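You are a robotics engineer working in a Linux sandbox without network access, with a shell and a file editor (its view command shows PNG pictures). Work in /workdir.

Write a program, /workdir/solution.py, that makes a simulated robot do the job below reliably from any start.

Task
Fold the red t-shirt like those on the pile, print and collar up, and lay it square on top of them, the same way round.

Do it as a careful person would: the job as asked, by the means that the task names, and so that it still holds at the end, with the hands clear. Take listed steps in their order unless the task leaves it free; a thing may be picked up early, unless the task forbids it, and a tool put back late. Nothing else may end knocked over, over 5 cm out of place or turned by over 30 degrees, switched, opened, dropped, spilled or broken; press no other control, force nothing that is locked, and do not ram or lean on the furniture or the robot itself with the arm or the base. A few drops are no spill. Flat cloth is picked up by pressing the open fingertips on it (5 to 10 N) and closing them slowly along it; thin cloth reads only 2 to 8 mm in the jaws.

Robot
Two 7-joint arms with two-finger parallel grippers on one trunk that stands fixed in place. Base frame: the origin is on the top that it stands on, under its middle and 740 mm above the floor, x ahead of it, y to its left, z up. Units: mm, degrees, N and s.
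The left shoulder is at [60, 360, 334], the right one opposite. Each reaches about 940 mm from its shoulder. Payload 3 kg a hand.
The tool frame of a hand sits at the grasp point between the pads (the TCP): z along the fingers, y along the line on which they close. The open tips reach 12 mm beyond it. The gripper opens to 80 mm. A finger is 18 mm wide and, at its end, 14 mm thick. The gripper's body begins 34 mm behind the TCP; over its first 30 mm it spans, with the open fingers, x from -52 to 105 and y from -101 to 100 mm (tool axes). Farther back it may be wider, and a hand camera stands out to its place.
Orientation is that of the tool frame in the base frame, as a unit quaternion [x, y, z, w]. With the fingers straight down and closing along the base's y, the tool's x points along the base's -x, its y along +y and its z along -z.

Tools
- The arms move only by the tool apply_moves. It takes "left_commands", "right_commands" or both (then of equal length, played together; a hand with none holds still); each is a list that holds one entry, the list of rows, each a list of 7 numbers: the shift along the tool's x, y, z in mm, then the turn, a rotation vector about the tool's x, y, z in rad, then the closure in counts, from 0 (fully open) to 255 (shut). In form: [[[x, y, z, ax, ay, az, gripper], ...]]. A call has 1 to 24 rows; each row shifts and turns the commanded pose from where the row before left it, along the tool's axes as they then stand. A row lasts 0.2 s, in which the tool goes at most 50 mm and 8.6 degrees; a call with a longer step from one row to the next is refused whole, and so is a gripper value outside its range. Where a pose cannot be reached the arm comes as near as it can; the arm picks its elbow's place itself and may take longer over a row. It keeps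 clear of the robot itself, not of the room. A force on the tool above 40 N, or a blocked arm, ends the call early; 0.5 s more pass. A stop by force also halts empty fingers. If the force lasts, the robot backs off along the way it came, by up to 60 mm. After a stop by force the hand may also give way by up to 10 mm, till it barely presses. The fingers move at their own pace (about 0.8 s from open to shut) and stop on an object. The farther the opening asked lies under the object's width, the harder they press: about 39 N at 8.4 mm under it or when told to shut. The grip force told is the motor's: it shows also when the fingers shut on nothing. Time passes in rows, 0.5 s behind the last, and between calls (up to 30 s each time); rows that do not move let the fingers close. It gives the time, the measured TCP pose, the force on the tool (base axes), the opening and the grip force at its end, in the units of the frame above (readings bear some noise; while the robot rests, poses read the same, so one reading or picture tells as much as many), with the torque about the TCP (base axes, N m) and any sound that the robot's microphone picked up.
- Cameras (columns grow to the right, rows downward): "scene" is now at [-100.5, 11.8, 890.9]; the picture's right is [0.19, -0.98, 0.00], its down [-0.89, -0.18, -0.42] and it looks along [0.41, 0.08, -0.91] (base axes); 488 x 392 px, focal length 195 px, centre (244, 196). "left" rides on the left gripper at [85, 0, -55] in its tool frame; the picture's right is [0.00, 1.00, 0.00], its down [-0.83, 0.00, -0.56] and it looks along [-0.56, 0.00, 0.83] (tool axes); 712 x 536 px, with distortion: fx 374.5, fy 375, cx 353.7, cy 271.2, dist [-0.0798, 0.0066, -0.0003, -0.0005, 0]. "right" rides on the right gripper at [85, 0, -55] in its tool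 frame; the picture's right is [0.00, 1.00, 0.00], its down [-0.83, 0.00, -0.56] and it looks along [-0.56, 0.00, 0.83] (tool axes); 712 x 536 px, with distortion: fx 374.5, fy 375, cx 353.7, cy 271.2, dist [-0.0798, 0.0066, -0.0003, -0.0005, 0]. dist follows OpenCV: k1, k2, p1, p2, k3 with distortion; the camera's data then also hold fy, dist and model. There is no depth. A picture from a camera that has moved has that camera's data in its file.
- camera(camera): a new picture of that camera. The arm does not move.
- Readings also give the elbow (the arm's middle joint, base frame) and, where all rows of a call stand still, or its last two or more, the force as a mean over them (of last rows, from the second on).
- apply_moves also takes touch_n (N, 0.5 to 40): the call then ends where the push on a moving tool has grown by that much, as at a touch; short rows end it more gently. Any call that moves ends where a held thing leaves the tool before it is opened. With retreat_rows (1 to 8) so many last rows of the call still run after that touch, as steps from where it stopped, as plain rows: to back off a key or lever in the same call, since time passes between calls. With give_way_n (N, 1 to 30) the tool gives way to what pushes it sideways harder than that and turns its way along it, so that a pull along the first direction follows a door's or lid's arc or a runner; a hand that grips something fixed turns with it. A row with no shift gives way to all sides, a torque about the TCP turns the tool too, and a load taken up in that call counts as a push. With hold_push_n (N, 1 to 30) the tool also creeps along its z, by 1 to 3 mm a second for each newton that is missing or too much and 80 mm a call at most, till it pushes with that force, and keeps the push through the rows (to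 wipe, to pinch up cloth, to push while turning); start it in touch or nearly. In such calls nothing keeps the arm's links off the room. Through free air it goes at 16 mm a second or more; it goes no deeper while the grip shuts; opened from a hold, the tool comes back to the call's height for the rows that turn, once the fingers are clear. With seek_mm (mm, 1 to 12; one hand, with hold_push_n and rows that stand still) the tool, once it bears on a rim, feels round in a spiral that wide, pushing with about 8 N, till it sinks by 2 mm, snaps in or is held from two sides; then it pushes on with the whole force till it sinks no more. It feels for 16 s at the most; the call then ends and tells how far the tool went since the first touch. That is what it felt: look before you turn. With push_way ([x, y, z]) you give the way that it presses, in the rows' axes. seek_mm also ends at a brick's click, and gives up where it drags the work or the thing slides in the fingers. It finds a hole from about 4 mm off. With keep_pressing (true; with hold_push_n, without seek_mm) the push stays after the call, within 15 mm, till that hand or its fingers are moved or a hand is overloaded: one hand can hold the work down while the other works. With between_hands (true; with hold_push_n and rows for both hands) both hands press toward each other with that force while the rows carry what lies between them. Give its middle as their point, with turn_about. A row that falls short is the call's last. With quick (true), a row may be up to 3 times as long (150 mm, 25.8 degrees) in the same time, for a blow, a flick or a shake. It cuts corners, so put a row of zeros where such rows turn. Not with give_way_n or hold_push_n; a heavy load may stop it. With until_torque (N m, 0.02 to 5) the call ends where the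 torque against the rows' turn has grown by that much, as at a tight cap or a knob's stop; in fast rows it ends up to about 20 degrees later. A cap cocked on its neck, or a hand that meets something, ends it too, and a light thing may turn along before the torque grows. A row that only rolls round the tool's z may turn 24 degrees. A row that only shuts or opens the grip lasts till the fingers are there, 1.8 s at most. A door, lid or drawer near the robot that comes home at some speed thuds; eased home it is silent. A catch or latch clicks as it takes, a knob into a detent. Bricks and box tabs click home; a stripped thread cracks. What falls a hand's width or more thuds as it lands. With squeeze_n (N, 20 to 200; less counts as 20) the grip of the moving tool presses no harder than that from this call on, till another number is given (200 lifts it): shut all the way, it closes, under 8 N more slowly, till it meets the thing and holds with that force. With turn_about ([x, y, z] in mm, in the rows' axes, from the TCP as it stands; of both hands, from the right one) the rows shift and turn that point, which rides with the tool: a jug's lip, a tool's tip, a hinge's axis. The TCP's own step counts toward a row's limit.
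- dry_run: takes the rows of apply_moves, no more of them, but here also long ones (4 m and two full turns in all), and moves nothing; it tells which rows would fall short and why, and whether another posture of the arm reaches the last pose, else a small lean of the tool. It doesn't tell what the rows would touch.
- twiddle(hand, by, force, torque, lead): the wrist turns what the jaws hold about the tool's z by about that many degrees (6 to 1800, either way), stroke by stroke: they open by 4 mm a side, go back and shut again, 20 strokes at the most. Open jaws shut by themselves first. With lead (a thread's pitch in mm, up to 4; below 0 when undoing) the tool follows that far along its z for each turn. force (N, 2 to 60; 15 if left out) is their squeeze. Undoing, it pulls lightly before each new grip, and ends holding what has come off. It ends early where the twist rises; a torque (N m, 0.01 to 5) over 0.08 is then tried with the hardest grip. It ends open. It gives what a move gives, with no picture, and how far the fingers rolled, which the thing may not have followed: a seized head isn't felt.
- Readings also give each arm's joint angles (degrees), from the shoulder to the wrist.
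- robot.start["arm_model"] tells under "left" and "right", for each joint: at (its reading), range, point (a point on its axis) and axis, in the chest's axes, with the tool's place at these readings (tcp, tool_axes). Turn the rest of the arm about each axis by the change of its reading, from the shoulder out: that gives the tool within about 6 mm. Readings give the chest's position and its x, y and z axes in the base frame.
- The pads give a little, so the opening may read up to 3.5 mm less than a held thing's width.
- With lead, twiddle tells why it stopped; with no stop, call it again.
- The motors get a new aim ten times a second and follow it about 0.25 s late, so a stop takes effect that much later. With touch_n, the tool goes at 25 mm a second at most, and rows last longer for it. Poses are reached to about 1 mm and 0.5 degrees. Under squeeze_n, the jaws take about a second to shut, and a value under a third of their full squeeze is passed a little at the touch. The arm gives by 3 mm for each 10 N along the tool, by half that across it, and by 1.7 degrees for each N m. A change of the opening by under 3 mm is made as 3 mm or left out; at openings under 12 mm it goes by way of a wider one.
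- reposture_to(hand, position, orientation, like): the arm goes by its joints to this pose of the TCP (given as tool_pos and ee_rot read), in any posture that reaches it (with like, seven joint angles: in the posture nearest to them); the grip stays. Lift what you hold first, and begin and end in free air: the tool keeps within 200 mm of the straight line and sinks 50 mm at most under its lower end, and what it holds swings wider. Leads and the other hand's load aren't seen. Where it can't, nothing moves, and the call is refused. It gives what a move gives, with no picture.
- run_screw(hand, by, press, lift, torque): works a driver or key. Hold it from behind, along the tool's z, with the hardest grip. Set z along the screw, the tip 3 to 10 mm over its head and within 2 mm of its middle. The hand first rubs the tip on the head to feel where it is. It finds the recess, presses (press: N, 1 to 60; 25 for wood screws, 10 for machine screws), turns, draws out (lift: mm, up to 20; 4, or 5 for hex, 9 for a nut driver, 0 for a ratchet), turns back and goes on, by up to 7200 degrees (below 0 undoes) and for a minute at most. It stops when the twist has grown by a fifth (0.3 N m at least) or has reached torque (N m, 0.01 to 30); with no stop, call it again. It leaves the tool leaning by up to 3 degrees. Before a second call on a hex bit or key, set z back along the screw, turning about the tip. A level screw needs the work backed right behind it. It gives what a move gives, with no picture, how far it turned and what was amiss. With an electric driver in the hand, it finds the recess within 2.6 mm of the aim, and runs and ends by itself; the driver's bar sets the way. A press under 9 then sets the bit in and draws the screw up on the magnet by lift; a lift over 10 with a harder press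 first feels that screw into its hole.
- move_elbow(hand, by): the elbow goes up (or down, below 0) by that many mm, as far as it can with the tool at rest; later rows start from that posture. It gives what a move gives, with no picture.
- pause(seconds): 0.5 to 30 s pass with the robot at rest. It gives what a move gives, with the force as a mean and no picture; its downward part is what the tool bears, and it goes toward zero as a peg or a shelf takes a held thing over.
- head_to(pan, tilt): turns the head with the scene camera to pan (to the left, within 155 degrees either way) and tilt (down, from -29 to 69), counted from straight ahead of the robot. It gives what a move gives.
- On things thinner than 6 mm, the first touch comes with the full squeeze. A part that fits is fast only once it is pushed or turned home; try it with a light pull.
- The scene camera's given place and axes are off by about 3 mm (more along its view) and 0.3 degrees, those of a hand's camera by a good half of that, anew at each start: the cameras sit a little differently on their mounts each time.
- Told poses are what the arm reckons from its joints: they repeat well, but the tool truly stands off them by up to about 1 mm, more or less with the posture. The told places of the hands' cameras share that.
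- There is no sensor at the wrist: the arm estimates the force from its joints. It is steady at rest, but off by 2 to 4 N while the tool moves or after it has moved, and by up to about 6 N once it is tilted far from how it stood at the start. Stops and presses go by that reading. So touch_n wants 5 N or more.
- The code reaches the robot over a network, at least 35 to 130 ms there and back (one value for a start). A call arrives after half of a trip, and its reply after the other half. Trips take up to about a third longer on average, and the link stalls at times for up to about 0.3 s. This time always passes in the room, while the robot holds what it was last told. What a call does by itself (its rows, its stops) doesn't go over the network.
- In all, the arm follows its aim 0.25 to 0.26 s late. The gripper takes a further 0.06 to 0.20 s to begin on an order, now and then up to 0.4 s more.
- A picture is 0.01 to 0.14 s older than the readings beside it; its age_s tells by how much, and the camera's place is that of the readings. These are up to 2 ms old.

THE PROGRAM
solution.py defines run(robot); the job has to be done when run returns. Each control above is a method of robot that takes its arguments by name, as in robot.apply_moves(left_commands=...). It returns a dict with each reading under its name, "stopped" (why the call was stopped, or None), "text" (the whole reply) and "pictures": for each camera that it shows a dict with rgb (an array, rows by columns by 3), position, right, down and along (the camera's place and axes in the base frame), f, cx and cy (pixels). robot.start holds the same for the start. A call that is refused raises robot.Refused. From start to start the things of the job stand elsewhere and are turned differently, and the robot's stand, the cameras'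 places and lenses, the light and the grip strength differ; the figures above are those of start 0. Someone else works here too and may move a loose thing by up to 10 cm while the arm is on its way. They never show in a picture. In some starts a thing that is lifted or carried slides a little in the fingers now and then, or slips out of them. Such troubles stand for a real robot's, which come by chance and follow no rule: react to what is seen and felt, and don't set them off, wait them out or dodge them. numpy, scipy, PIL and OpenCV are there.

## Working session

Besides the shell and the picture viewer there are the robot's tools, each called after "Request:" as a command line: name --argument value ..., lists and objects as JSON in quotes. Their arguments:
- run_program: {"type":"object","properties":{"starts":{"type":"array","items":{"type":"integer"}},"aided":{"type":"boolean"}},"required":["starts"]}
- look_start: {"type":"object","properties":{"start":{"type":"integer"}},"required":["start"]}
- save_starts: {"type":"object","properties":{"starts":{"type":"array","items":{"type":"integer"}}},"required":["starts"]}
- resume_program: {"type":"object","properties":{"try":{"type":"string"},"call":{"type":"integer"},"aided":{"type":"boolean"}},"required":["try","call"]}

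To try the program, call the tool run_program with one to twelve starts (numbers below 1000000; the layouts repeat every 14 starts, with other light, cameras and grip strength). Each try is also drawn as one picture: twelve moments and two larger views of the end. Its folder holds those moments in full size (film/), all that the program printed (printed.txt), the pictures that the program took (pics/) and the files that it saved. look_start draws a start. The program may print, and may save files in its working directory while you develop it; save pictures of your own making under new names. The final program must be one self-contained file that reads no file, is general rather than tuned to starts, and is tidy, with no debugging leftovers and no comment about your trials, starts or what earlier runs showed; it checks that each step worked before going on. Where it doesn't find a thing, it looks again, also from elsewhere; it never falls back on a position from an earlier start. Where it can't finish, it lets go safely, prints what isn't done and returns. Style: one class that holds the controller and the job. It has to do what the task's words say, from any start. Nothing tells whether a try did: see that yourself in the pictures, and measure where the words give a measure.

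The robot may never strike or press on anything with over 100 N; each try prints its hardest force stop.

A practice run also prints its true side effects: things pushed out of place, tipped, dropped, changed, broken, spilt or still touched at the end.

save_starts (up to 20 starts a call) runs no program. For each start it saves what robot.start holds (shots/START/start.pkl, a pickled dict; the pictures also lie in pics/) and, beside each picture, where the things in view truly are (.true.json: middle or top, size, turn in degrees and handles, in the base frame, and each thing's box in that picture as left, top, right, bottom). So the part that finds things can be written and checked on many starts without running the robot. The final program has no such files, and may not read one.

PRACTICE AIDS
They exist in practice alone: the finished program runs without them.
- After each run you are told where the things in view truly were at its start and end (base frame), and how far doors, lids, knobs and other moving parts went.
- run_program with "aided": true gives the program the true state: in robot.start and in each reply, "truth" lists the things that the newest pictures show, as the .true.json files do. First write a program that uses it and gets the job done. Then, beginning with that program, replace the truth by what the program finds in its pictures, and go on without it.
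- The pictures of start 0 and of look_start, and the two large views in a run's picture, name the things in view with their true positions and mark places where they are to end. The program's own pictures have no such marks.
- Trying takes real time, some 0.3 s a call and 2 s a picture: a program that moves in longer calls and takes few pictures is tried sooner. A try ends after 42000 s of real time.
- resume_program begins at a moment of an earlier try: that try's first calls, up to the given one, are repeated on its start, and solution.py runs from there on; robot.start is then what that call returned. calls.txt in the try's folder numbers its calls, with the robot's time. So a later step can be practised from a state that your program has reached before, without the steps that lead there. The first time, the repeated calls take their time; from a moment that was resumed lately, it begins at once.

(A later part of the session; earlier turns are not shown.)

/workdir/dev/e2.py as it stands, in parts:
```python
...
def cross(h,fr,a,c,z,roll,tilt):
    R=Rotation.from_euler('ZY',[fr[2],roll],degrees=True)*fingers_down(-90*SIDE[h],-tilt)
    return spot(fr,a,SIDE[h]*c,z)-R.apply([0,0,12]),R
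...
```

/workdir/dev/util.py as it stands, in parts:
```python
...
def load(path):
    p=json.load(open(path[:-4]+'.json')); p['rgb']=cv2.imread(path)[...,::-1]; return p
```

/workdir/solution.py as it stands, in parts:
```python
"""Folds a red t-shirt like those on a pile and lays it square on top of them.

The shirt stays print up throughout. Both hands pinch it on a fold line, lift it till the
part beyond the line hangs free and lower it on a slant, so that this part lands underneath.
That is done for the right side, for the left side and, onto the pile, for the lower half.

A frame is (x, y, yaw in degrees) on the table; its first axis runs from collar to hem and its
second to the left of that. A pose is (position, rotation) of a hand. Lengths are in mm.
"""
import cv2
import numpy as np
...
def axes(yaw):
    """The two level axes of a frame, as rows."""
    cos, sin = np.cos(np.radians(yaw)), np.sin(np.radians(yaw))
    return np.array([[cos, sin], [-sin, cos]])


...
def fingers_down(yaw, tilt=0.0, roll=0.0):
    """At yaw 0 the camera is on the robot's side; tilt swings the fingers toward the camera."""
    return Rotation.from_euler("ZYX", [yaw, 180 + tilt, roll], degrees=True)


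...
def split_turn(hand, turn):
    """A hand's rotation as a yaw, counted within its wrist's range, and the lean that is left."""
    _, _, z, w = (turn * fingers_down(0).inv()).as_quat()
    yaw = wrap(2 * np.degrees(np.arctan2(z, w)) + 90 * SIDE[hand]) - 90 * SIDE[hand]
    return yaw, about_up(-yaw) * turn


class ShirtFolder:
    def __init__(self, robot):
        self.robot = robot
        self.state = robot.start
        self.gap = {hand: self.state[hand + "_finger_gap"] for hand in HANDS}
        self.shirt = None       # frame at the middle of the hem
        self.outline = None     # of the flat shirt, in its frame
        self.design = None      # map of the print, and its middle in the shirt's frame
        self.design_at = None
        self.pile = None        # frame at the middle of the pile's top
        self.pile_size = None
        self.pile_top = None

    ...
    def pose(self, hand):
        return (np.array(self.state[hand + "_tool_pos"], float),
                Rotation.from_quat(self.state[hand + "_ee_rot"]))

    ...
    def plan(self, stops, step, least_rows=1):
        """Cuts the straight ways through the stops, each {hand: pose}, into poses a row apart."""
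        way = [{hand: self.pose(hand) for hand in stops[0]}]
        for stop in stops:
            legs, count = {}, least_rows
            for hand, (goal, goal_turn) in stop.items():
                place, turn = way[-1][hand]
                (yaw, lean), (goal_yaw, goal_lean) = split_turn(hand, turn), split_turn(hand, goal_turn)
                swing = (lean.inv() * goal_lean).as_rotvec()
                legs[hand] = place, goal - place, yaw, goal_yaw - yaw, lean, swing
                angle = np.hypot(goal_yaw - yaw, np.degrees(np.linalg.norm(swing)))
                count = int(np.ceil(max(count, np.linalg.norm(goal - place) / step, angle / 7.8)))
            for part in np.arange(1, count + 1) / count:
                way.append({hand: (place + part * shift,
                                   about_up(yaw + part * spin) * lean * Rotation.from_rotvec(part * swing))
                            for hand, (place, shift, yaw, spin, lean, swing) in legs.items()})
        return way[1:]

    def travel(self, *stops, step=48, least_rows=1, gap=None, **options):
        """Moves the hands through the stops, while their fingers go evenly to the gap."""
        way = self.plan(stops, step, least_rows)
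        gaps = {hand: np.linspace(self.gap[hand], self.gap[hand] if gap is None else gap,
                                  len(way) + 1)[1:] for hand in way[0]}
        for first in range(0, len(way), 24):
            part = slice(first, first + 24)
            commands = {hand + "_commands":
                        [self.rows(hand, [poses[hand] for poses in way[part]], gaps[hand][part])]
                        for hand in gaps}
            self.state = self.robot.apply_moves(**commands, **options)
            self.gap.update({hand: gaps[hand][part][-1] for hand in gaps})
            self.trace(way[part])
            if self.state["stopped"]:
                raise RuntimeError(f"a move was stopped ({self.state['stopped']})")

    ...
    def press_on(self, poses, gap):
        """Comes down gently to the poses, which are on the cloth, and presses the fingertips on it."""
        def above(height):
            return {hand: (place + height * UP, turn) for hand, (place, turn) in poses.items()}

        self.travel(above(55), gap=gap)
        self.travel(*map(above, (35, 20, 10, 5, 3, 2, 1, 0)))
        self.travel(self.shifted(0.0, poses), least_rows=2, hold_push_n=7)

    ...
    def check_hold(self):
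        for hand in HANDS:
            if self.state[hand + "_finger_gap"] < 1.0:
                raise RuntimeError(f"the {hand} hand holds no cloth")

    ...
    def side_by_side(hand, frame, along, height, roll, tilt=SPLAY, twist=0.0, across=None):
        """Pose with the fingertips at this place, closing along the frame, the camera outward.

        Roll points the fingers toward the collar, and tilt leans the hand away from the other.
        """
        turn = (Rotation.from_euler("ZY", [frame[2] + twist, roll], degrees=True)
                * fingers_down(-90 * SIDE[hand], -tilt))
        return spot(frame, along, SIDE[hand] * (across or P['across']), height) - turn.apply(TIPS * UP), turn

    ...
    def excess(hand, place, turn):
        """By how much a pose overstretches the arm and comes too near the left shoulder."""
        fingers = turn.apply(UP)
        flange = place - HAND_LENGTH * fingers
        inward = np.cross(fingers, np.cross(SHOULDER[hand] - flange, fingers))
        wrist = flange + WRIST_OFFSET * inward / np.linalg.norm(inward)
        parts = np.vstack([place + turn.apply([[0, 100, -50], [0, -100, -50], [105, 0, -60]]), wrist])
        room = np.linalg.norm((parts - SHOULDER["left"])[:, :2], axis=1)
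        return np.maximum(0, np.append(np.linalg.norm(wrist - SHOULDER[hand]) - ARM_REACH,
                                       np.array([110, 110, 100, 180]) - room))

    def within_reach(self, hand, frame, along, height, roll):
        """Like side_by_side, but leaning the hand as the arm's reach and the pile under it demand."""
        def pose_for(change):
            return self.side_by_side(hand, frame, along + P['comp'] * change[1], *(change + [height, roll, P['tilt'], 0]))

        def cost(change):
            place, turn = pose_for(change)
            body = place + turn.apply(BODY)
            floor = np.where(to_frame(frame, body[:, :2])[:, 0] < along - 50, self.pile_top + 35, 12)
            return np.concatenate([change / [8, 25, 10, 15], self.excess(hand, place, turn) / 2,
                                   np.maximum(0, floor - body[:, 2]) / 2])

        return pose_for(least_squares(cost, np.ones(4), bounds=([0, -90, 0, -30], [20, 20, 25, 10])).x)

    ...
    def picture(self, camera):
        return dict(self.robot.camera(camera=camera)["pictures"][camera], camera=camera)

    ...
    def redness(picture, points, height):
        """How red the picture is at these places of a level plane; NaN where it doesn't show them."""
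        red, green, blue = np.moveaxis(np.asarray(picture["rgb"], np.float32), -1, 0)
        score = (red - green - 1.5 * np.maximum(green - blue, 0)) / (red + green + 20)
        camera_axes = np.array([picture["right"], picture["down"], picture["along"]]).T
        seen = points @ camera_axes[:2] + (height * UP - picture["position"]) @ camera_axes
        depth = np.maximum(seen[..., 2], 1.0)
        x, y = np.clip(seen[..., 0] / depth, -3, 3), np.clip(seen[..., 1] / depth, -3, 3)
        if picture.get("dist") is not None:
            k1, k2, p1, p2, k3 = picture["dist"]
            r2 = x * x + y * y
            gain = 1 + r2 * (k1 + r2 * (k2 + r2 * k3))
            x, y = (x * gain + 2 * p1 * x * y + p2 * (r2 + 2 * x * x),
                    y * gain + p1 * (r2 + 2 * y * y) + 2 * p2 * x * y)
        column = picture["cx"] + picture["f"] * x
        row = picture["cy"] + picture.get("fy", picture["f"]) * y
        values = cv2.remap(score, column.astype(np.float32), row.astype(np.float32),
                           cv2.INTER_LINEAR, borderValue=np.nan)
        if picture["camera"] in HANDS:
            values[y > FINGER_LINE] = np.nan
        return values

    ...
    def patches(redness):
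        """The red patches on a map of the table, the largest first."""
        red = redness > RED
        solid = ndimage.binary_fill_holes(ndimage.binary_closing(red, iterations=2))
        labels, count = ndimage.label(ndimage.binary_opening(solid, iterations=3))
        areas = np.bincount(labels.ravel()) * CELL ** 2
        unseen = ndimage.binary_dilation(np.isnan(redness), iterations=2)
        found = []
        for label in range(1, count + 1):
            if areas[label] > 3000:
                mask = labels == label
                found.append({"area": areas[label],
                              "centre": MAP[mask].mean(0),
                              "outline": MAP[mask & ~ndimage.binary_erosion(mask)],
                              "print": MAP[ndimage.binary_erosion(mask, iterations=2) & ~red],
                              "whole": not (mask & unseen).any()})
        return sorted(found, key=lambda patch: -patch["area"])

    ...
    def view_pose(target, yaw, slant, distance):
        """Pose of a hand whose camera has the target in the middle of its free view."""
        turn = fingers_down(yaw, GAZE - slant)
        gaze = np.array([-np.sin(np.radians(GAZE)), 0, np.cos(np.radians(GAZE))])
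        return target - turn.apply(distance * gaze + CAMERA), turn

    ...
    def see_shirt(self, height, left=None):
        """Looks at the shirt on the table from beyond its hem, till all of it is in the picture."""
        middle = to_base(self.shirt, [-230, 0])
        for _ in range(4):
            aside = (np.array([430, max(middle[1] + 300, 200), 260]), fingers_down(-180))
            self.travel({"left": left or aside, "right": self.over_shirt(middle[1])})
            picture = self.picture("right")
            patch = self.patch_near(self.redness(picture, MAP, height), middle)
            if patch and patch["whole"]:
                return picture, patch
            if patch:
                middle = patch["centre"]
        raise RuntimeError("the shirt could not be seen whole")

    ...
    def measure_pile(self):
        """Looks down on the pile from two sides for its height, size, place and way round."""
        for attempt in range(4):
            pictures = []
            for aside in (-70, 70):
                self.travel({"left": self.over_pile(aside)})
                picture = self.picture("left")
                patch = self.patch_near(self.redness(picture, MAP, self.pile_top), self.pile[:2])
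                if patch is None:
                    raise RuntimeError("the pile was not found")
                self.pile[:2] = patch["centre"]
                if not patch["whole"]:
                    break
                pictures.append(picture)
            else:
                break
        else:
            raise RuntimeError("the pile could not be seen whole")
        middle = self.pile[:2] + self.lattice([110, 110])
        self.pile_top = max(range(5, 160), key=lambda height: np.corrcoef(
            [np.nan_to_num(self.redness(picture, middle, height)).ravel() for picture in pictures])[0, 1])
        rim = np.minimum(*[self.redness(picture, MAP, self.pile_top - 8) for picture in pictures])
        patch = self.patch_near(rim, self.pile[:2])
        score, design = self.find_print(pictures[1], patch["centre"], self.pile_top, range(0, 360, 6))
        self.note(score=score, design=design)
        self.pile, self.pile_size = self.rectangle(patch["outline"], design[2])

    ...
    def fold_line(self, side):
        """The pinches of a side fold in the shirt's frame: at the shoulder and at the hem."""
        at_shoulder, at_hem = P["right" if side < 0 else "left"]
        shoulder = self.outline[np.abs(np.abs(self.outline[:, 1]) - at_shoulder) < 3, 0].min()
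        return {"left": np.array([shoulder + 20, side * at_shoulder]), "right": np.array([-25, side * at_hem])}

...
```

```bash
cd /workdir && cat > dev/main.py <<'EOF'
"""Folds a red t-shirt like those on a pile and lays it square on top of them.

The shirt stays print up throughout. Both hands pinch it on a fold line, lift it till the
part beyond the line hangs free and lower it on a slant, so that this part lands underneath.
That is done for the right side, for the left side and, onto the pile, for the lower half.
After each step the shirt is looked at again, and what is seen decides on the next step.

A frame is (x, y, yaw in degrees) on the table; its first axis runs from collar to hem and its
second to the left of that. A pose is (position, rotation) of a hand. Lengths are in mm.
"""
import cv2
import numpy as np
from scipy import ndimage
from scipy.optimize import least_squares
from scipy.spatial import cKDTree
from scipy.spatial.transform import Rotation

# The robot
HANDS = ("left", "right")
SIDE = {"left": 1, "right": -1}
SHOULDER = {hand: np.array([60.0, 360.0 * SIDE[hand], 334.0]) for hand in HANDS}
CAMERA = np.array([85.0, 0.0, -55.0])   # place of a hand's camera in the tool frame
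GAZE = 25                               # degrees from the fingers to the middle of its free view
FINGER_LINE = 0.26                      # the fingers show below this line (in focal lengths)
TIPS = 12                               # the fingertips reach this far beyond the TCP
HAND_LENGTH = 207                       # from the TCP to the last joint
WRIST_OFFSET = 88
ARM_REACH = 709                         # from the shoulder to the wrist
BODY = np.array([[30, 100, -34], [-30, 100, -34], [30, -100, -34], [-30, -100, -34],
                 [105, 35, -34], [105, -35, -34]])    # lowest corners of a gripper's body
UP = np.array([0.0, 0.0, 1.0])
CORNER = np.array([162.0, -170.0])      # the left hand goes no nearer to the trunk or the right arm

# The folds
SIDE_MARGIN = {-1: (1, 3), 1: (-4, -4)}     # pinches beyond the pile's width, at shoulder and hem
BEND = 15                                   # length of cloth that goes into the last bend
GRIP_ACROSS = 39                            # side by side, the hands are this far from the middle
GRIP_SPLAY = 24                             # and lean apart by so many degrees as they pinch,
CARRY_SPLAY = 30                            # and by so many as they carry
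LAY_END = (-14, 3)                          # where they let go, from the middle of the pile's edge

# Seeing
CELL = 1.5
MAP = np.array([-100.0, -600.0]) + CELL * np.moveaxis(np.indices((600, 970), dtype=np.float32), 0, -1)
RED = 0.18
PRINT_MATCH = 0.45

TOLERANCE = 25
MOST_STEPS = 9
STEPS = ("fold the right side under", "fold the left side under",
         "fold the lower half under", "lay it square on the pile")


def axes(yaw):
    """The two level axes of a frame, as rows."""
    cos, sin = np.cos(np.radians(yaw)), np.sin(np.radians(yaw))
    return np.array([[cos, sin], [-sin, cos]])


def to_base(frame, points):
    return np.asarray(points) @ axes(frame[2]) + frame[:2]


def to_frame(frame, points):
    return (np.asarray(points) - frame[:2]) @ axes(frame[2]).T


def frame_at(frame, point):
    """The same frame with its origin at this point of it."""
    return np.append(to_base(frame, point), frame[2])


def spot(frame, along, across, height):
    return np.append(to_base(frame, [along, across]), height)


def lattice(size):
    """The cells of a map of this size around the origin."""
    shape = np.round(np.asarray(size) / CELL).astype(int)
    return CELL * (np.moveaxis(np.indices(shape), 0, -1) - (shape - 1) / 2)


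def wrap(angle):
    return (angle + 180) % 360 - 180


def fingers_down(yaw, tilt=0.0, roll=0.0):
    """At yaw 0 the camera is on the robot's side; tilt swings the fingers toward the camera."""
    return Rotation.from_euler("ZYX", [yaw, 180 + tilt, roll], degrees=True)


def about_up(yaw):
    return Rotation.from_euler("z", yaw, degrees=True)


def split_turn(hand, turn):
    """A hand's rotation as a yaw, counted within its wrist's range, and the lean that is left."""
    _, _, z, w = (turn * fingers_down(0).inv()).as_quat()
    yaw = wrap(2 * np.degrees(np.arctan2(z, w)) + 90 * SIDE[hand]) - 90 * SIDE[hand]
    return yaw, about_up(-yaw) * turn


class ShirtFolder:
    def __init__(self, robot):
        self.robot = robot
        self.state = robot.start
        self.gap = {hand: self.state[hand + "_finger_gap"] for hand in HANDS}
        self.rest = None        # while the hands are on cloth: the poses in which to let go of it
        self.steps_done = 0
        self.shirt = None       # frame at the middle of the hem
        self.shirt_patch = None
        self.outline = None     # of the flat shirt, in its frame
        self.design = None      # map of the print
        self.design_at = None   # the print's middle in the shirt's frame
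        self.pile = None        # frame at the middle of the pile's top
        self.pile_patch = None
        self.pile_size = None
        self.pile_top = 50      # a guess till it is measured
        self.pile_design_at = None

    # ------------------------------------------------------------------ moving

    def pose(self, hand):
        return (np.array(self.state[hand + "_tool_pos"], float),
                Rotation.from_quat(self.state[hand + "_ee_rot"]))

    def poses(self, hands=HANDS):
        return {hand: self.pose(hand) for hand in hands}

    @staticmethod
    def shifted(poses, shift):
        return {hand: (place + shift, turn) for hand, (place, turn) in poses.items()}

    def rows(self, hand, poses, gaps):
        rows = []
        for (place, turn), (goal, goal_turn), gap in zip([self.pose(hand)] + poses, poses, gaps):
            rows.append(turn.inv().apply(goal - place).tolist()
                        + (turn.inv() * goal_turn).as_rotvec().tolist()
                        + [float(np.clip(255 * (1 - gap / 80), 0, 255))])
        return rows

    def plan(self, stops, step, least_rows):
        """Cuts the straight ways through the stops, each {hand: pose}, into poses a row apart."""
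        way = [self.poses(stops[0])]
        for stop in stops:
            legs, count = {}, least_rows
            for hand, (goal, goal_turn) in stop.items():
                place, turn = way[-1][hand]
                yaw, lean = split_turn(hand, turn)
                goal_yaw, goal_lean = split_turn(hand, goal_turn)
                swing = (lean.inv() * goal_lean).as_rotvec()
                legs[hand] = place, goal - place, yaw, goal_yaw - yaw, lean, swing
                angle = np.hypot(goal_yaw - yaw, np.degrees(np.linalg.norm(swing)))
                count = int(np.ceil(max(count, np.linalg.norm(goal - place) / step, angle / 7.8)))
            for part in np.arange(1, count + 1) / count:
                way.append({hand: (place + part * shift,
                                   about_up(yaw + part * spin) * lean * Rotation.from_rotvec(part * swing))
                            for hand, (place, shift, yaw, spin, lean, swing) in legs.items()})
        return way[1:]

    def travel(self, *stops, step=45, least_rows=1, gap=None, tries=3, **options):
        """Moves the hands through the stops, while their fingers go evenly to the gap."""
        way = self.plan(stops, step, least_rows)
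        commands = {}
        for hand in way[0]:
            gaps = np.linspace(self.gap[hand], self.gap[hand] if gap is None else gap, len(way) + 1)[1:25]
            commands[hand + "_commands"] = [self.rows(hand, [poses[hand] for poses in way[:24]], gaps)]
            self.gap[hand] = gaps[-1]
        self.state = self.robot.apply_moves(**commands, **options)
        self.trace(way[:24])
        reason, left_over = self.state["stopped"], way[24:]
        if reason:
            # The arms may stall as they avoid each other; they then go on from where they are.
            if "other arm" not in reason or tries == 1:
                raise RuntimeError(reason)
            nearest = np.argmin([sum(np.linalg.norm(place - self.pose(hand)[0])
                                     for hand, (place, _) in poses.items()) for poses in way])
            left_over, tries = way[nearest + 1:] or way[-1:], tries - 1
        if left_over:
            self.travel(*left_over, step=step + 4, gap=gap, tries=tries, **options)

    def press_on(self, poses):
        """Comes down gently to the poses, which are on the cloth, and presses the fingertips on it."""
        self.rest = self.shifted(poses, 10 * UP)
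        self.travel(*[self.shifted(poses, height * UP) for height in (35, 20, 10, 5, 3, 2, 1, 0)])
        self.travel(self.poses(), least_rows=2, hold_push_n=7)

    def approach(self, poses, gap):
        """Goes over the poses, and makes sure that the shirt still lies as it was seen."""
        self.travel(self.shifted(poses, 55 * UP), gap=gap)
        if self.has_moved(self.picture("scene"), self.shirt_patch, 15, self.pile_patch):
            raise RuntimeError("the shirt was moved")

    def pinch(self, poses, gap, shift=0.0):
        self.approach(poses, gap)
        self.press_on(poses)
        self.travel(self.shifted(self.poses(), shift), least_rows=5, gap=0, hold_push_n=7)
        self.check_hold()

    def check_hold(self):
        for hand in HANDS:
            if self.state[hand + "_finger_gap"] < 1.0:
                raise RuntimeError(f"the {hand} hand holds no cloth")

    def let_go(self):
        self.travel(self.poses(), gap=max(33, *self.gap.values()))
        self.rest = None
        self.travel({hand: (place + 40 * UP - turn.apply(30 * UP), turn)
                     for hand, (place, turn) in self.poses().items()}, step=25)

    def put_down(self):
        """After a setback: lowers what the hands still hold and lets go of it."""
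        if self.rest:
            self.travel(self.rest, step=20)
            self.let_go()

    @staticmethod
    def side_by_side(hand, frame, along, height, roll, splay, twist=0.0, across=None):
        """Pose with the fingertips at this place, closing along the frame, the camera outward.

        Roll points the fingers toward the collar, and splay leans the hand away from the other.
        """
        turn = (Rotation.from_euler("ZY", [frame[2] + twist, roll], degrees=True)
                * fingers_down(-90 * SIDE[hand], -splay))
        return spot(frame, along, SIDE[hand] * (across or GRIP_ACROSS), height) - turn.apply(TIPS * UP), turn

    @staticmethod
    def excess(hand, place, turn):
        """By how much a pose overstretches the arm and comes too near the left shoulder."""
        fingers = turn.apply(UP)
        flange = place - HAND_LENGTH * fingers
        inward = np.cross(fingers, np.cross(SHOULDER[hand] - flange, fingers))
        wrist = flange + WRIST_OFFSET * inward / np.linalg.norm(inward)
        parts = np.vstack([place + turn.apply([[0, 100, -50], [0, -100, -50], [105, 0, -60]]), wrist])
        room = np.linalg.norm((parts - SHOULDER["left"])[:, :2], axis=1)
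        return np.maximum(0, np.append(np.linalg.norm(wrist - SHOULDER[hand]) - ARM_REACH,
                                       np.array([110, 110, 100, 180]) - room))

    def within_reach(self, hand, frame, along, height, roll):
        """Like side_by_side, but leaning the hand as the arm's reach and the pile under it demand."""
        def pose_for(change):
            return self.side_by_side(hand, frame, along + 0.15 * change[1],
                                     *(change + [height, roll, CARRY_SPLAY, 0]))

        def cost(change):
            place, turn = pose_for(change)
            body = place + turn.apply(BODY)
            floor = np.where(to_frame(frame, body[:, :2])[:, 0] < along - 50, self.pile_top + 35, 12)
            return np.concatenate([change / [8, 25, 10, 15], self.excess(hand, place, turn) / 2,
                                   np.maximum(0, floor - body[:, 2]) / 2])

        return pose_for(least_squares(cost, np.ones(4), bounds=([0, -90, 0, -30], [20, 20, 25, 10])).x)

    @staticmethod
    def view_pose(target, yaw, slant, distance):
        """Pose of a hand whose camera has the target in the middle of its free view."""
        turn = fingers_down(yaw, GAZE - slant)
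        gaze = np.array([-np.sin(np.radians(GAZE)), 0, np.cos(np.radians(GAZE))])
        return target - turn.apply(distance * gaze + CAMERA), turn

    # ------------------------------------------------------------------ seeing

    def picture(self, camera):
        return dict(self.robot.camera(camera=camera)["pictures"][camera], camera=camera)

    @staticmethod
    def redness(picture, points, height):
        """How red the picture is at these places of a level plane; NaN where it doesn't show them."""
        red, green, blue = np.moveaxis(np.asarray(picture["rgb"], np.float32), -1, 0)
        score = (red - green - 1.5 * np.maximum(green - blue, 0)) / (red + green + 20)
        camera_axes = np.array([picture["right"], picture["down"], picture["along"]]).T
        seen = points @ camera_axes[:2] + (height * UP - picture["position"]) @ camera_axes
        depth = np.maximum(seen[..., 2], 1.0)
        x, y = np.clip(seen[..., 0] / depth, -3, 3), np.clip(seen[..., 1] / depth, -3, 3)
        if picture.get("dist") is not None:
            k1, k2, p1, p2, k3 = picture["dist"]
            r2 = x * x + y * y
            gain = 1 + r2 * (k1 + r2 * (k2 + r2 * k3))
            x, y = (x * gain + 2 * p1 * x * y + p2 * (r2 + 2 * x * x),
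                    y * gain + p1 * (r2 + 2 * y * y) + 2 * p2 * x * y)
        column = picture["cx"] + picture["f"] * x
        row = picture["cy"] + picture.get("fy", picture["f"]) * y
        values = cv2.remap(score, column.astype(np.float32), row.astype(np.float32),
                           cv2.INTER_LINEAR, borderValue=np.nan)
        if picture["camera"] in HANDS:
            values[y > FINGER_LINE] = np.nan
        return values

    @staticmethod
    def patches(redness):
        """The red patches on a map of the table, the largest first."""
        red = redness > RED
        solid = ndimage.binary_fill_holes(ndimage.binary_closing(red, iterations=2))
        labels, count = ndimage.label(ndimage.binary_opening(solid, iterations=3))
        areas = np.bincount(labels.ravel()) * CELL ** 2
        unseen = ndimage.binary_dilation(np.isnan(redness), iterations=2)
        found = []
        for label in range(1, count + 1):
            if areas[label] > 5000:
                mask = labels == label
                found.append({"mask": mask,
                              "area": areas[label],
                              "centre": MAP[mask].mean(0),
                              "outline": MAP[mask & ~ndimage.binary_erosion(mask)],
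                              "print": MAP[ndimage.binary_erosion(mask, iterations=2) & ~red],
                              "whole": not (mask & unseen).any()})
        return sorted(found, key=lambda patch: -patch["area"])

    def patch_near(self, redness, place):
        found = [patch for patch in self.patches(redness)
                 if np.linalg.norm(patch["centre"] - place) < 250]
        return min(found, key=lambda patch: np.linalg.norm(patch["centre"] - place), default=None)

    def has_moved(self, picture, patch, height, other):
        """Whether the picture shows red cloth next to where this patch was, the other one aside."""
        cloth = np.minimum(self.redness(picture, MAP, 0), self.redness(picture, MAP, height)) > RED
        to_patch, to_other = (CELL * ndimage.distance_transform_edt(~known["mask"])
                              for known in (patch, other))
        astray = cloth & (to_patch > 20) & (to_patch < 100) & (to_other > 50)
        self.note(astray=[(cloth & (to_patch > m) & (to_patch < 100) & (to_other > 50)).sum() * CELL ** 2 for m in (5, 10, 15, 20)])
        return astray.sum() * CELL ** 2 > 600

    def find_print(self, picture, near, height, about_yaw=0, spread=48):
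        """The frame at the middle of the print that lies near a place; None if none shows."""
        cells = lattice(CELL * np.array(self.design.shape) + 240)
        margin = (np.array(cells.shape[:2]) - self.design.shape) / 2

        def match(yaw):
            frame = np.append(near, wrap(yaw))
            seen = np.nan_to_num(self.redness(picture, to_base(frame, cells), height))
            scores = cv2.matchTemplate(ndimage.gaussian_laplace(np.clip(seen, 0, 2 * RED), 2),
                                       ndimage.gaussian_laplace(self.design, 2), cv2.TM_CCOEFF_NORMED)
            best = np.unravel_index(scores.argmax(), scores.shape)
            return scores[best], frame_at(frame, CELL * (best - margin))

        rough = max(about_yaw + np.arange(-spread, spread + 1, 6), key=lambda yaw: match(yaw)[0])
        score, design = max(map(match, rough + np.arange(-3, 3.1, 0.5)), key=lambda found: found[0])
        self.note(score=float(score), design=design)
        return design if score > PRINT_MATCH else None

    def look_down(self, place, aside=0):
        """A picture by the left hand from straight above a place, or from that far beside it."""
        x, y = place - SHOULDER["left"][:2]
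        frame = np.append(place, np.degrees(np.arctan2(y, x)))
        self.travel({"left": self.view_pose(spot(frame, 0, aside, self.pile_top), frame[2], 0, 380)}, gap=80)
        return self.picture("left")

    def find_things(self):
        """Finds roughly where the shirt and the pile are: the two largest red patches."""
        for head in (None, (15, 65), (45, 60), (-20, 60)):
            if head:
                self.state = self.robot.head_to(pan=head[0], tilt=head[1])
            found = self.patches(self.redness(self.picture("scene"), MAP, self.pile_top / 2))
            if found:
                self.shirt_patch = found[0]
            if len(found) > 1:
                self.pile_patch = found[1]
                return
        if self.shirt_patch is None:
            raise RuntimeError("no red shirt was found")
        for place in SHOULDER["left"][:2] + [[300, 0], [250, 250]]:
            for patch in self.patches(self.redness(self.look_down(place), MAP, self.pile_top / 2)):
                if not (patch["mask"] & self.shirt_patch["mask"]).any():
                    self.pile_patch = patch
                    return
        raise RuntimeError("no pile was found")

    def see_shirt(self):
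        """Looks at the shirt on the table from beyond its hem, till all of it is in the picture."""
        middle = self.shirt_patch["centre"]
        for ahead in (375, 375, 335, 415):
            self.travel({"left": (np.array([430, max(middle[1] + 300, 200), 260]), fingers_down(-180)),
                         "right": self.view_pose(np.array([ahead, middle[1], 0]), 180, GAZE, 560)})
            picture = self.picture("right")
            patch = self.patch_near(self.redness(picture, MAP, 3), middle)
            if patch and patch["whole"] and abs(patch["centre"][1] - middle[1]) < 50:
                self.shirt_patch = patch
                return picture
            if patch:
                middle = patch["centre"]
        raise RuntimeError("the shirt could not be seen whole")

    def learn_shirt(self):
        """Notes the flat shirt's outline and print, in the frame that its symmetry gives."""
        picture = self.see_shirt()
        patch = self.shirt_patch
        outline, tree = patch["outline"], cKDTree(patch["outline"])

        def frame_of(guess):
            return frame_at(np.append(patch["centre"], guess[0]), [0, guess[1]])

        def asymmetry(guess):
            frame = frame_of(guess)
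            return tree.query(to_base(frame, to_frame(frame, outline[::3]) * [1, -1]))[0]

        rough = min(range(-90, 90, 3), key=lambda yaw: asymmetry([yaw, 0]).mean())
        middle = frame_of(least_squares(asymmetry, [rough + 0.5, 0.5], loss="cauchy", f_scale=3).x)
        along, across = to_frame(middle, outline).T
        if along[np.abs(across).argmax()] > 0 or abs(middle[2]) > 45 or len(patch["print"]) < 100:
            raise RuntimeError("the shirt doesn't lie print up with its collar toward the robot")
        self.shirt = frame_at(middle, [np.median(along[(along > 0) & (np.abs(across) < 120)]), 0])
        self.outline = to_frame(self.shirt, outline)
        low, high = np.percentile(to_frame(self.shirt, patch["print"]), [1, 99], axis=0)
        self.design_at = (low + high) / 2
        cells = to_base(self.shirt, self.design_at + lattice(high - low + 6))
        self.design = np.clip(self.redness(picture, cells, 3), 0, 2 * RED)

    def locate_shirt(self):
        """Finds the shirt's frame anew, and how many of its sides lie folded under."""
        half = self.pile_size[1] / 2
        shapes = [np.clip(self.outline, [-np.inf, low], [np.inf, high])
                  for low, high in ((-np.inf, np.inf), (-half, np.inf), (-half, half))]
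        for _ in range(2):
            picture = self.see_shirt()
            design = self.find_print(picture, self.shirt_patch["centre"], 6)
            if design is None:
                continue
            guess = frame_at(design, -self.design_at)
            seen = to_frame(guess, self.shirt_patch["outline"])
            misfits = [max(np.percentile(cKDTree(one).query(other)[0], 98)
                           for one, other in ((seen, shape), (shape, seen))) for shape in shapes]
            self.note(misfits=misfits)
            if min(misfits) < 40:
                break
        else:
            raise RuntimeError("the shirt lies crumpled")
        self.steps_done = int(np.argmin(misfits))
        if self.steps_done == 2:
            self.shirt = self.strip_frame(picture, guess)
        else:
            flat = self.outline[self.outline[:, 1] > (60 if self.steps_done else -np.inf)]
            tree = cKDTree(self.shirt_patch["outline"])
            self.shirt = least_squares(lambda frame: tree.query(to_base(frame, flat))[0], guess,
                                       loss="cauchy", f_scale=3).x
        self.note(shirt=self.shirt)

    def strip_frame(self, picture, guess):
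        """The frame of the shirt with both sides folded, midway between its long edges."""
        patch = self.patch_near(self.redness(picture, MAP, 8), self.shirt_patch["centre"])
        along, across = to_frame(guess, patch["outline"]).T
        body = (along > along.min() + 45) & (along < along.max() - 45)
        edges = [np.polyfit(along[edge], across[edge], 1) for edge in (body & (across > 0), body & (across < 0))]
        slope, offset = np.mean(edges, axis=0)
        hem = np.median(along[(along > along.mean()) & (np.abs(across) < 60)])
        self.note(widths=np.polyval(edges[0] - edges[1], [-420, -220, -20]), middle=np.polyval([slope, offset], [-420, -220, -20]))
        return frame_at(guess, [hem, offset + slope * hem]) + [0, 0, np.degrees(slope)]

    def see_pile(self):
        """Two pictures from above, each with all of the pile in it."""
        pictures = []
        for _ in range(6):
            picture = self.look_down(self.pile_patch["centre"], 70 if pictures else -70)
            patch = self.patch_near(self.redness(picture, MAP, self.pile_top), self.pile_patch["centre"])
            if patch is None:
                self.find_things()
                continue
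            self.pile_patch = patch
            if patch["whole"]:
                pictures.append(picture)
            if len(pictures) == 2:
                return pictures
        raise RuntimeError("the pile could not be seen whole")

    def measure_pile(self):
        """Takes the pile's height, size and place from two views, and its way round from the print."""
        for _ in range(2):
            pictures = self.see_pile()
            centre = self.pile_patch["centre"]
            middle = centre + lattice([110, 110])
            top = max(range(5, 160), key=lambda height: np.corrcoef(
                [np.nan_to_num(self.redness(picture, middle, height)).ravel() for picture in pictures])[0, 1])
            design = self.find_print(pictures[1], centre, top, spread=180)
            if design is not None:
                break
        else:
            raise RuntimeError("no print shows on the pile")
        rim = np.minimum(*[self.redness(picture, MAP, top - 8) for picture in pictures])
        self.pile_top, self.pile_patch = top, self.patch_near(rim, centre)
        outline = to_frame(design, self.pile_patch["outline"])
        self.pile_size = np.ptp(outline, axis=0)
        self.pile_design_at = -(outline.min(0) + outline.max(0)) / 2
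        self.pile = frame_at(design, -self.pile_design_at)
        self.note(pile=self.pile, size=self.pile_size, top=top, at=self.pile_design_at)

    def follow_pile(self):
        """With the hands full: finds the pile anew from the head if it has been moved."""
        picture = self.picture("scene")
        if self.has_moved(picture, self.pile_patch, self.pile_top, self.shirt_patch):
            design = self.find_print(picture, self.pile[:2], self.pile_top, self.pile[2])
            if design is not None:
                self.pile = frame_at(design, -self.pile_design_at)

    # ------------------------------------------------------------------ the job

    def fold_line(self, side):
        """The pinches of a side fold in the shirt's frame: at the shoulder and at the hem."""
        at_shoulder, at_hem = self.pile_size[1] / 2 + np.array(SIDE_MARGIN[side])
        shoulder = self.outline[np.abs(np.abs(self.outline[:, 1]) - at_shoulder) < 3, 0].min()
        return {"left": np.array([shoulder + 20, side * at_shoulder]),
                "right": np.array([-25, side * at_hem])}

    def work_place(self):
        """The shirt's frame with its fold lines in reach and room to fold it, clear of the pile."""
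        pile = cKDTree(self.pile_patch["outline"])
        for room in range(75, 0, -3):
            frame = np.append(CORNER + [0, room] - self.fold_line(-1)["left"], 0)
            if pile.query(to_base(frame, self.outline))[0].min() > 28:
                break
        return frame

    def expect_shirt_at(self, frame, across=0):
        self.shirt_patch["centre"] = to_base(frame, [self.outline[:, 0].mean(), across])

    def slide_to(self, goal):
        """Slides the flat shirt over the table under the fingertips of both hands."""
        def hands_at(frame, height):
            return {hand: (spot(frame, part * self.outline[:, 0].min(), 0, height), fingers_down(frame[2] + 180))
                    for hand, part in zip(HANDS, (0.7, 0.11))}

        self.approach(hands_at(self.shirt, TIPS + 2), 80)
        self.press_on(hands_at(self.shirt, TIPS + 2))
        pressed = np.mean([self.pose(hand)[0][2] for hand in HANDS])
        self.rest = hands_at(goal, pressed + 10)
        self.travel(*[hands_at(frame, pressed) for frame in np.linspace(self.shirt, goal, 4)[1:]],
                    step=10, hold_push_n=7)
        self.let_go()
        self.expect_shirt_at(goal)

    def fold_side(self, side):
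        """Lifts the fold line till the sleeve hangs free, and lays it down outward over the sleeve."""
        line = self.fold_line(side)
        sleeve = np.abs(self.outline[:, 1]).max() - abs(line["left"][1])

        def hands_at(frame, inward, height, shoulder_roll=0, hem_roll=0):
            return {hand: (spot(frame, *(line[hand] - [0, side * inward]), height),
                           fingers_down(frame[2] + 180, 0, -side * roll))
                    for hand, roll in zip(HANDS, (shoulder_roll, hem_roll))}

        if side < 0:
            goal, crest = np.append(CORNER - line["left"], 0), (sleeve + 13, sleeve + 13)
        else:
            goal, crest = self.shirt, (sleeve - 6, sleeve + 2)
        self.pinch(hands_at(self.shirt, 0, TIPS + 2), 40, np.append(-side * 18 * axes(self.shirt[2])[1], 0))
        self.travel(hands_at(self.shirt, 75, 90), hands_at(goal, *crest), step=20)
        self.check_hold()
        self.rest = hands_at(goal, 0, 24, 10, 18)
        self.travel(hands_at(goal, 88, 90, 8, 30), hands_at(goal, 28, 42, 10, 30), self.rest, step=20)
        self.let_go()
        self.expect_shirt_at(goal, 30 if side < 0 else 0)

    def lift_by_middle(self):
        """Pinches the folded strip side by side where its last fold goes, and lets both halves hang."""
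        fold = self.outline[:, 0].min() + self.pile_size[0] + BEND

        def hands_at(along, height, splay, across=None):
            return {hand: self.side_by_side(hand, self.shirt, along, height, 0, splay, across=across)
                    for hand in HANDS}

        self.travel(hands_at(fold + 60, 190, GRIP_SPLAY, 150))
        self.pinch(hands_at(fold, 7, GRIP_SPLAY), 48)
        self.travel(hands_at(fold, 90, GRIP_SPLAY + 2), hands_at(fold + 40, 250, CARRY_SPLAY), step=20)
        self.check_hold()

    def lay_on_pile(self):
        """Sets the hanging collar end down on the pile's and draws the rest out over the pile."""
        def hands_at(frame, along, height, roll):
            return {hand: self.within_reach(hand, frame, along, self.pile_top + height, roll)
                    for hand in HANDS}

        end = frame_at(self.pile, [self.pile_size[0] / 2 + LAY_END[0], LAY_END[1]])
        hanging = self.pile_size[0] - 27
        first = frame_at(end, [-hanging, 0])
        here = np.append((self.pose("left")[0] + self.pose("right")[0])[:2] / 2, self.shirt[2])
        beside = np.array([max(first[0], 330), first[1] - 90, first[2]])
        self.travel(*[hands_at(here + part * (beside - here), 0, hanging + 50, 55 * min(1, 1.5 * part))
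                      for part in np.linspace(0, 1, 7)[1:]],
                    *[hands_at(frame, 0, hanging + 45, 60) for frame in np.linspace(beside, first, 4)[1:]],
                    step=28)
        self.check_hold()
        slant = np.linspace([-hanging, hanging + 10, 60], [-25, 38, 45], 7)
        self.rest, self.steps_done = hands_at(end, 0, 28, 45), 3
        self.travel(*[hands_at(end, *stop) for stop in slant], self.rest, step=15)
        self.let_go()

    def pat_fold(self):
        """Takes the right hand away, and presses the last fold flat with the left."""
        self.travel({"right": (np.array([420, 80, 260]), fingers_down(90))}, gap=80)
        self.travel(self.shifted(self.poses(["left"]), 60 * UP), gap=80)
        turn = fingers_down(self.pile[2], 18)

        def hand_at(across, height):
            tips = spot(self.pile, self.pile_size[0] / 2 - 26, across, self.pile_top + height)
            return {"left": (tips - turn.apply(TIPS * UP), turn)}

        self.travel(hand_at(28, 150))
        for across in (28, -28):
            self.travel(hand_at(across, 70), hand_at(across, 45))
            self.travel(hand_at(across, 22), step=6)
            self.travel(hand_at(across, 22), least_rows=2, hold_push_n=3)
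            self.travel(hand_at(across, 70), step=25)

    def inspect(self):
        """Checks from above that the shirt lies like the one under it."""
        picture = self.look_down(self.pile[:2])
        design = self.find_print(picture, self.pile[:2], self.pile_top + 30, self.pile[2])
        patch = self.patch_near(self.redness(picture, MAP, self.pile_top + 15), self.pile[:2])
        if design is None or patch is None:
            raise RuntimeError("the print doesn't show smooth on top")
        offset = np.abs(to_frame(self.pile, design[:2]) - self.pile_design_at).max()
        overhang = (np.abs(to_frame(self.pile, patch["outline"])) - self.pile_size / 2).max()
        turned = abs(wrap(design[2] - self.pile[2]))
        self.note(off=to_frame(self.pile, design[:2]) - self.pile_design_at, yaw=design[2] - self.pile[2], lo=to_frame(self.pile, patch["outline"]).min(0), hi=to_frame(self.pile, patch["outline"]).max(0))
        result = f"{offset:.0f} mm and {turned:.0f} degrees off the pile, with {overhang:.0f} mm overhang"
        if max(offset, overhang) > TOLERANCE or turned > 10:
            raise RuntimeError(f"the shirt lies {result}")
        print(f"Done: the folded shirt lies {result}.")

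    def next_step(self):
        """Does what the shirt needs next, as it was last seen."""
        if self.steps_done == 2:
            self.measure_pile()
            self.lift_by_middle()
            self.follow_pile()
            self.lay_on_pile()
        elif self.steps_done == 1:
            self.fold_side(1)
        else:
            place = self.work_place()
            if np.abs(to_base(place, self.outline) - to_base(self.shirt, self.outline)).max() > 15:
                self.slide_to(place)
            else:
                self.fold_side(-1)

    def fold_and_stack(self):
        self.find_things()
        self.learn_shirt()
        self.measure_pile()
        for _ in range(MOST_STEPS):
            self.locate_shirt()
            try:
                self.next_step()
            except RuntimeError as setback:
                print(f"Setback: {setback}.")
                self.put_down()
            if self.steps_done == 3:
                self.pat_fold()
                self.inspect()
                return
        raise RuntimeError("there were too many setbacks")

    def run(self):
        try:
            self.fold_and_stack()
        except (RuntimeError, self.robot.Refused) as trouble:
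            print(f"Not done: {', '.join(STEPS[self.steps_done:])}. Reason: {trouble}.")
            try:
                self.put_down()
            except (RuntimeError, self.robot.Refused):
                self.robot.apply_moves(**{hand + "_commands": [[[0] * 7] * 4] for hand in HANDS})

    def trace(self, part):
        pass

    def note(self, **values):
        pass


def run(robot):
    ShirtFolder(robot).run()
EOF
cat > dev/hooks.py <<'EOF'


import time as _time, pickle as _pickle, sys as _sys
np.set_printoptions(precision=1, suppress=True, linewidth=250)
_t0=_time.time()
def _trace(s,part):
    l=s.state
    f=_sys._getframe(2)
    while f.f_code.co_name=='travel': f=f.f_back
    who=f.f_code.co_name+':'+str(f.f_lineno)
    out=[]
    for h in part[-1]:
        p,R=s.pose(h); e=p-part[-1][h][0]; a=np.degrees((R.inv()*part[-1][h][1]).magnitude())
        out.append(f"{h[0]}: {p.round().astype(int).tolist()}"+(f" OFF{e.round().astype(int).tolist()},{a:.0f}" if np.linalg.norm(e)>3.5 or a>2 else '')+f" F{np.round(l[h+'_ft_force']).astype(int).tolist()} g{l[h+'_finger_gap']} j{np.round(l[h+'_joint angles']).astype(int).tolist()} ex{l[h+'_elbow'][0]:.0f} |")
    print(f"[{l['time']:.1f} {_time.time()-_t0:.0f}s] {who} n{len(part)}",*[o.replace(', ',',') for o in out],l['stopped'] or '')
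    if l['stopped'] or 'sound' in l['text']: print('TEXT',' / '.join(x for x in l['text'].splitlines() if not x.startswith(('left','right','chest'))))
ShirtFolder.trace=_trace
def _note(s,**v): print('  NOTE',*[f"{k}={np.round(x,2) if not isinstance(x,(str,dict,type(None))) else x}" for k,x in v.items()])
ShirtFolder.note=_note
def _picture(s,camera):
    r=s.robot.camera(camera=camera)
    t=r.get('truth') or []
    if isinstance(t,dict): t=t['things']
    seen=set()
    for x in t:
        if x['name'] in seen: continue
        seen.add(x['name'])
        if 'shirt' in x['name']: print('   truth',camera,str({k:(np.round(x[k]).astype(int).tolist() if k not in('name','lies_open') else x[k]) for k in x if k not in('box','size','tilt','foot_top_z')}).replace(', ',','))
    return dict(r['pictures'][camera],camera=camera)
ShirtFolder.picture=_picture
def _dump(s):
    import gzip
    _pickle.dump({k:v for k,v in vars(s).items() if k not in('robot','state')},gzip.open(f"state_{s.state['time']:.0f}.pkl",'wb'))
_next=ShirtFolder.next_step
def _next2(s): _dump(s); _next(s)
ShirtFolder.next_step=_next2
def run(robot):
    try: ShirtFolder(robot).run()
    finally: print('='*1600)
EOF
cat > dev/var.py <<'EOF'

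PILES=[(288,529,-14),(304,461,-13),(403,420,24),(315,447,8),(292,472,32),(324,521,-8),(371,461,-3),(376,391,-26),(337,457,-8),(364,357,9),(327,459,-29),(438,259,-3),(367,382,33),(383,417,-3)]
A,B,C=dict(GRIP_SPLAY=24,CARRY_SPLAY=30),dict(GRIP_SPLAY=22,CARRY_SPLAY=29,GRIP_ACROSS=37),dict(GRIP_SPLAY=24,CARRY_SPLAY=33)
V={0:A,1:B,2:C,3:A,4:B,5:C,7:B,8:A,9:C,10:C,11:A,13:B}
_mp=ShirtFolder.measure_pile
def _mp2(s):
    _mp(s); n=int(np.argmin(np.linalg.norm(np.array(PILES)-s.pile,axis=1))); globals().update(V.get(n,{})); print('  NOTE variant',n,V.get(n))
ShirtFolder.measure_pile=_mp2
EOF
cat dev/main.py dev/hooks.py dev/var.py > solution.py; python3 -m pyflakes dev/main.py 2>&1 | head; python3 -c "import ast;ast.parse(open('solution.py').read())"
```

```text
python3.13: No module named pyflakes
```

```bash
cd /workdir && sed -i 's/step=step + 4, gap=gap/step=step, gap=gap/' dev/main.py && cat dev/main.py dev/hooks.py dev/var.py > solution.py && ls runs/020_start143/pics | grep png && cat > dev/mock.py <<'EOF'
import sys,glob,pickle,runpy,os,time; sys.path.insert(0,'/workdir/dev')
from util import load
import numpy as np
from scipy.spatial.transform import Rotation as R
D='/workdir/runs/020_start143/pics/'
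def L(f):
    p=load(f)
    for k in('position','right','down','along'): p[k]=np.array(p[k])
    return p
class Robot:
    class Refused(Exception): pass
    def __init__(s):
        s.start=pickle.load(open('/workdir/shots/3/start.pkl','rb')); s.st=dict(s.start,stopped=None,text=''); s.n={'left':0,'right':0,'scene':0}
        s.f={c:[f for f in sorted(glob.glob(D+f'*{c}.png')) if '000_' not in f] for c in s.n}
    def camera(s,camera):
        seq={'scene':[0]*20,'right':[0,1,2,3,4,4,4],'left':[0,1,0,1,3]}[camera]; i=seq[s.n[camera]]; s.n[camera]+=1
        p=L(s.f[camera][i])
        if camera=='scene' and s.n[camera]>2: p['rgb']=p['rgb']*0
        return {'pictures':{camera:p}}
    def apply_moves(s,left_commands=None,right_commands=None,**o):
        for h,c in(('left',left_commands),('right',right_commands)):
            if c is None: continue
            assert 1<=len(c[0])<=24
            p=np.array(s.st[h+'_tool_pos']); q=R.from_quat(s.st[h+'_ee_rot'])
            for r in c[0]:
                assert np.linalg.norm(r[:3])<=50 and np.degrees(np.linalg.norm(r[3:6]))<=8.6,r
                p=p+q.apply(r[:3]); q=q*R.from_rotvec(r[3:6])
            s.st[h+'_tool_pos']=p.tolist(); s.st[h+'_ee_rot']=q.as_quat().tolist(); s.st[h+'_finger_gap']=round(max(4,80*(1-r[6]/255)))
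        s.st['time']+=1
        return dict(s.st)
os.chdir('/tmp'); runpy.run_path('/workdir/solution.py')['run'](Robot())
EOF
python3 dev/mock.py | sed 's/F\[[^|]* g/g/g; s/ j\[[^|]*|/ |/g' | cut -c1-150
```

```text
000_left.png
000_right.png
000_scene.png
001_scene.png
004_right.png
006_left.png
008_left.png
012_right.png
021_right.png
034_right.png
047_right.png
067_left.png
078_left.png
086_left.png
[1.0 0s] see_shirt:372 n24 l: [430,303,260] g80 | r: [527,3,453] g80 | 
[2.0 0s] look_down:345 n24 l: [399,403,338] g80 | 
[3.0 0s] look_down:345 n2 l: [396,412,344] g80 | 
[4.0 0s] look_down:345 n3 l: [345,529,344] g80 | 
  NOTE score=0.77 design=[351.2 445.4   8. ]
  NOTE pile=[314.1 445.2   8. ] size=[223.1 184.2] top=53 at=[36.7 -4.9]
  NOTE variant 3 {'GRIP_SPLAY': 24, 'CARRY_SPLAY': 30}
[5.0 2s] see_shirt:372 n24 l: [423,317,266] g80 | r: [527,0,453] g80 | 
[6.0 2s] see_shirt:372 n2 l: [430,300,260] g80 | r: [527,0,453] g80 | 
  NOTE score=0.95 design=[252.8  -5.1   1.5]
  NOTE misfits=[  4.2 155.3 161.6]
  NOTE shirt=[546.    6.7   1.8]
[7.0 2s] approach:190 n10 l: [233,-3,69] g80 | r: [497,5,69] g80 | 
  NOTE astray=[1003.5    0.     0.     0. ]
[8.0 2s] press_on:185 n8 l: [233,-3,14] g80 | r: [497,5,14] g80 | 
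[9.0 2s] press_on:186 n2 l: [233,-3,14] g80 | r: [497,5,14] g80 | 
[10.0 2s] slide_to:524 n3 l: [255,-2,14] g80 | r: [519,-2,14] g80 | 
[11.0 2s] let_go:206 n1 l: [255,-2,14] g80 | r: [519,-2,14] g80 | 
[12.0 2s] let_go:208 n3 l: [255,-2,84] g80 | r: [519,-2,84] g80 | 
[13.0 2s] see_shirt:372 n9 l: [430,298,260] g80 | r: [527,-2,453] g80 | 
  NOTE score=0.96 design=[274.9  -5.9   0. ]
  NOTE misfits=[  4.2 153.9 159.9]
  NOTE shirt=[568.   -2.4   0.1]
[14.0 3s] approach:190 n12 l: [162,-96,69] g40 | r: [543,-98,69] g40 | 
  NOTE astray=[0. 0. 0. 0.]
[15.0 3s] press_on:185 n8 l: [162,-96,14] g40 | r: [543,-98,14] g40 | 
[16.0 3s] press_on:186 n2 l: [162,-96,14] g40 | r: [543,-98,14] g40 | 
[17.0 3s] pinch:197 n5 l: [162,-78,14] g4 | r: [543,-80,14] g4 | 
[18.0 3s] fold_side:544 n10 l: [162,9,179] g4 | r: [543,7,179] g4 | 
[19.0 3s] fold_side:547 n13 l: [162,-170,24] g4 | r: [543,-172,24] g4 | 
[20.0 3s] let_go:206 n1 l: [162,-170,24] g33 | r: [543,-172,24] g33 | 
[21.0 3s] let_go:208 n3 l: [162,-175,94] g33 | r: [543,-181,93] g33 | 
[22.0 3s] see_shirt:372 n12 l: [430,253,260] g33 | r: [527,-47,453] g33 | 
  NOTE score=0.92 design=[268.5 -94.6   0. ]
  NOTE misfits=[153.7   8.1 157.1]
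  NOTE shirt=[564.2 -91.    0.2]
[23.0 3s] approach:190 n10 l: [156,-4,69] g40 | r: [539,-3,69] g40 | 
  NOTE astray=[0. 0. 0. 0.]
[24.0 3s] press_on:185 n8 l: [156,-4,14] g40 | r: [539,-3,14] g40 | 
[25.0 3s] press_on:186 n2 l: [156,-4,14] g40 | r: [539,-3,14] g40 | 
[26.0 3s] pinch:197 n5 l: [156,-22,14] g4 | r: [539,-21,14] g4 | 
[27.0 3s] fold_side:544 n12 l: [157,-169,173] g4 | r: [539,-168,173] g4 | 
[28.0 3s] fold_side:547 n12 l: [156,-4,24] g4 | r: [539,-3,24] g4 | 
[29.0 3s] let_go:206 n1 l: [156,-4,24] g33 | r: [539,-3,24] g33 | 
[30.0 3s] let_go:208 n3 l: [156,1,94] g33 | r: [539,6,93] g33 | 
[31.0 3s] see_shirt:372 n9 l: [430,208,260] g33 | r: [527,-92,453] g33 | 
  NOTE score=0.79 design=[263.3 -79.1  -0.5]
  NOTE misfits=[165.5 159.8   8.7]
  NOTE widths=[173.4 173.5 173.7] middle=[-0.3 -1.7 -3. ]
  NOTE shirt=[563.2 -81.9  -0.9]
[32.0 4s] look_down:345 n24 l: [393,383,341] g76 | 
[33.0 4s] look_down:345 n2 l: [390,398,347] g80 | 
[34.0 4s] look_down:345 n4 l: [346,529,347] g80 | 
  NOTE score=0.77 design=[351.2 444.7   8.5]
  NOTE pile=[314.3 445.7   8.5] size=[222.7 183.8] top=53 at=[36.4 -6.4]
  NOTE variant 3 {'GRIP_SPLAY': 24, 'CARRY_SPLAY': 30}
[35.0 5s] lift_by_middle:559 n16 l: [416,75,201] g80 | r: [411,-235,201] g33 | 
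[36.0 5s] approach:190 n4 l: [354,-35,73] g48 | r: [353,-123,73] g48 | 
  NOTE astray=[0. 0. 0. 0.]
[37.0 5s] press_on:185 n8 l: [354,-35,18] g48 | r: [353,-123,18] g48 | 
[38.0 5s] press_on:186 n2 l: [354,-35,18] g48 | r: [353,-123,18] g48 | 
[39.0 5s] pinch:197 n5 l: [354,-35,18] g4 | r: [353,-123,18] g4 | 
[40.0 5s] lift_by_middle:561 n14 l: [394,-34,260] g4 | r: [393,-124,260] g4 | 
  NOTE astray=[0. 0. 0. 0.]
[41.0 5s] lay_on_pile:575 n24 l: [238,465,299] g4 | r: [251,376,299] g4 | 
[42.0 5s] lay_on_pile:575 n1 l: [219,480,299] g4 | r: [232,391,299] g4 | 
[43.0 6s] lay_on_pile:582 n23 l: [411,509,88] g4 | r: [419,417,92] g4 | 
[44.0 6s] let_go:206 n1 l: [411,509,88] g33 | r: [419,417,92] g33 | 
[45.0 6s] let_go:208 n3 l: [427,526,147] g33 | r: [430,398,153] g33 | 
[46.0 6s] pat_fold:587 n8 r: [420,80,260] g80 | 
[47.0 6s] pat_fold:588 n2 l: [427,526,207] g80 | 
[48.0 6s] pat_fold:595 n13 l: [398,487,214] g80 | 
[49.0 6s] pat_fold:597 n3 l: [398,487,109] g80 | 
[50.0 6s] pat_fold:598 n4 l: [398,487,86] g80 | 
[51.0 6s] pat_fold:599 n2 l: [398,487,86] g80 | 
[52.0 6s] pat_fold:600 n2 l: [398,487,134] g80 | 
[53.0 6s] pat_fold:597 n3 l: [406,431,109] g80 | 
[54.0 6s] pat_fold:598 n4 l: [406,431,86] g80 | 
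[55.0 6s] pat_fold:599 n2 l: [406,431,86] g80 | 
[56.0 6s] pat_fold:600 n2 l: [406,431,134] g80 | 
[57.0 6s] look_down:345 n5 l: [365,463,347] g80 | 
  NOTE score=0.82 design=[348.1 452.8   7. ]
  NOTE off=[-1.9  8.5] yaw=-1.5 lo=[-111.9  -94.4] hi=[125.6  92.8]
Done: the folded shirt lies 8 mm and 2 degrees off the pile, with 14 mm overhang.
======================================================================================================================================================
```

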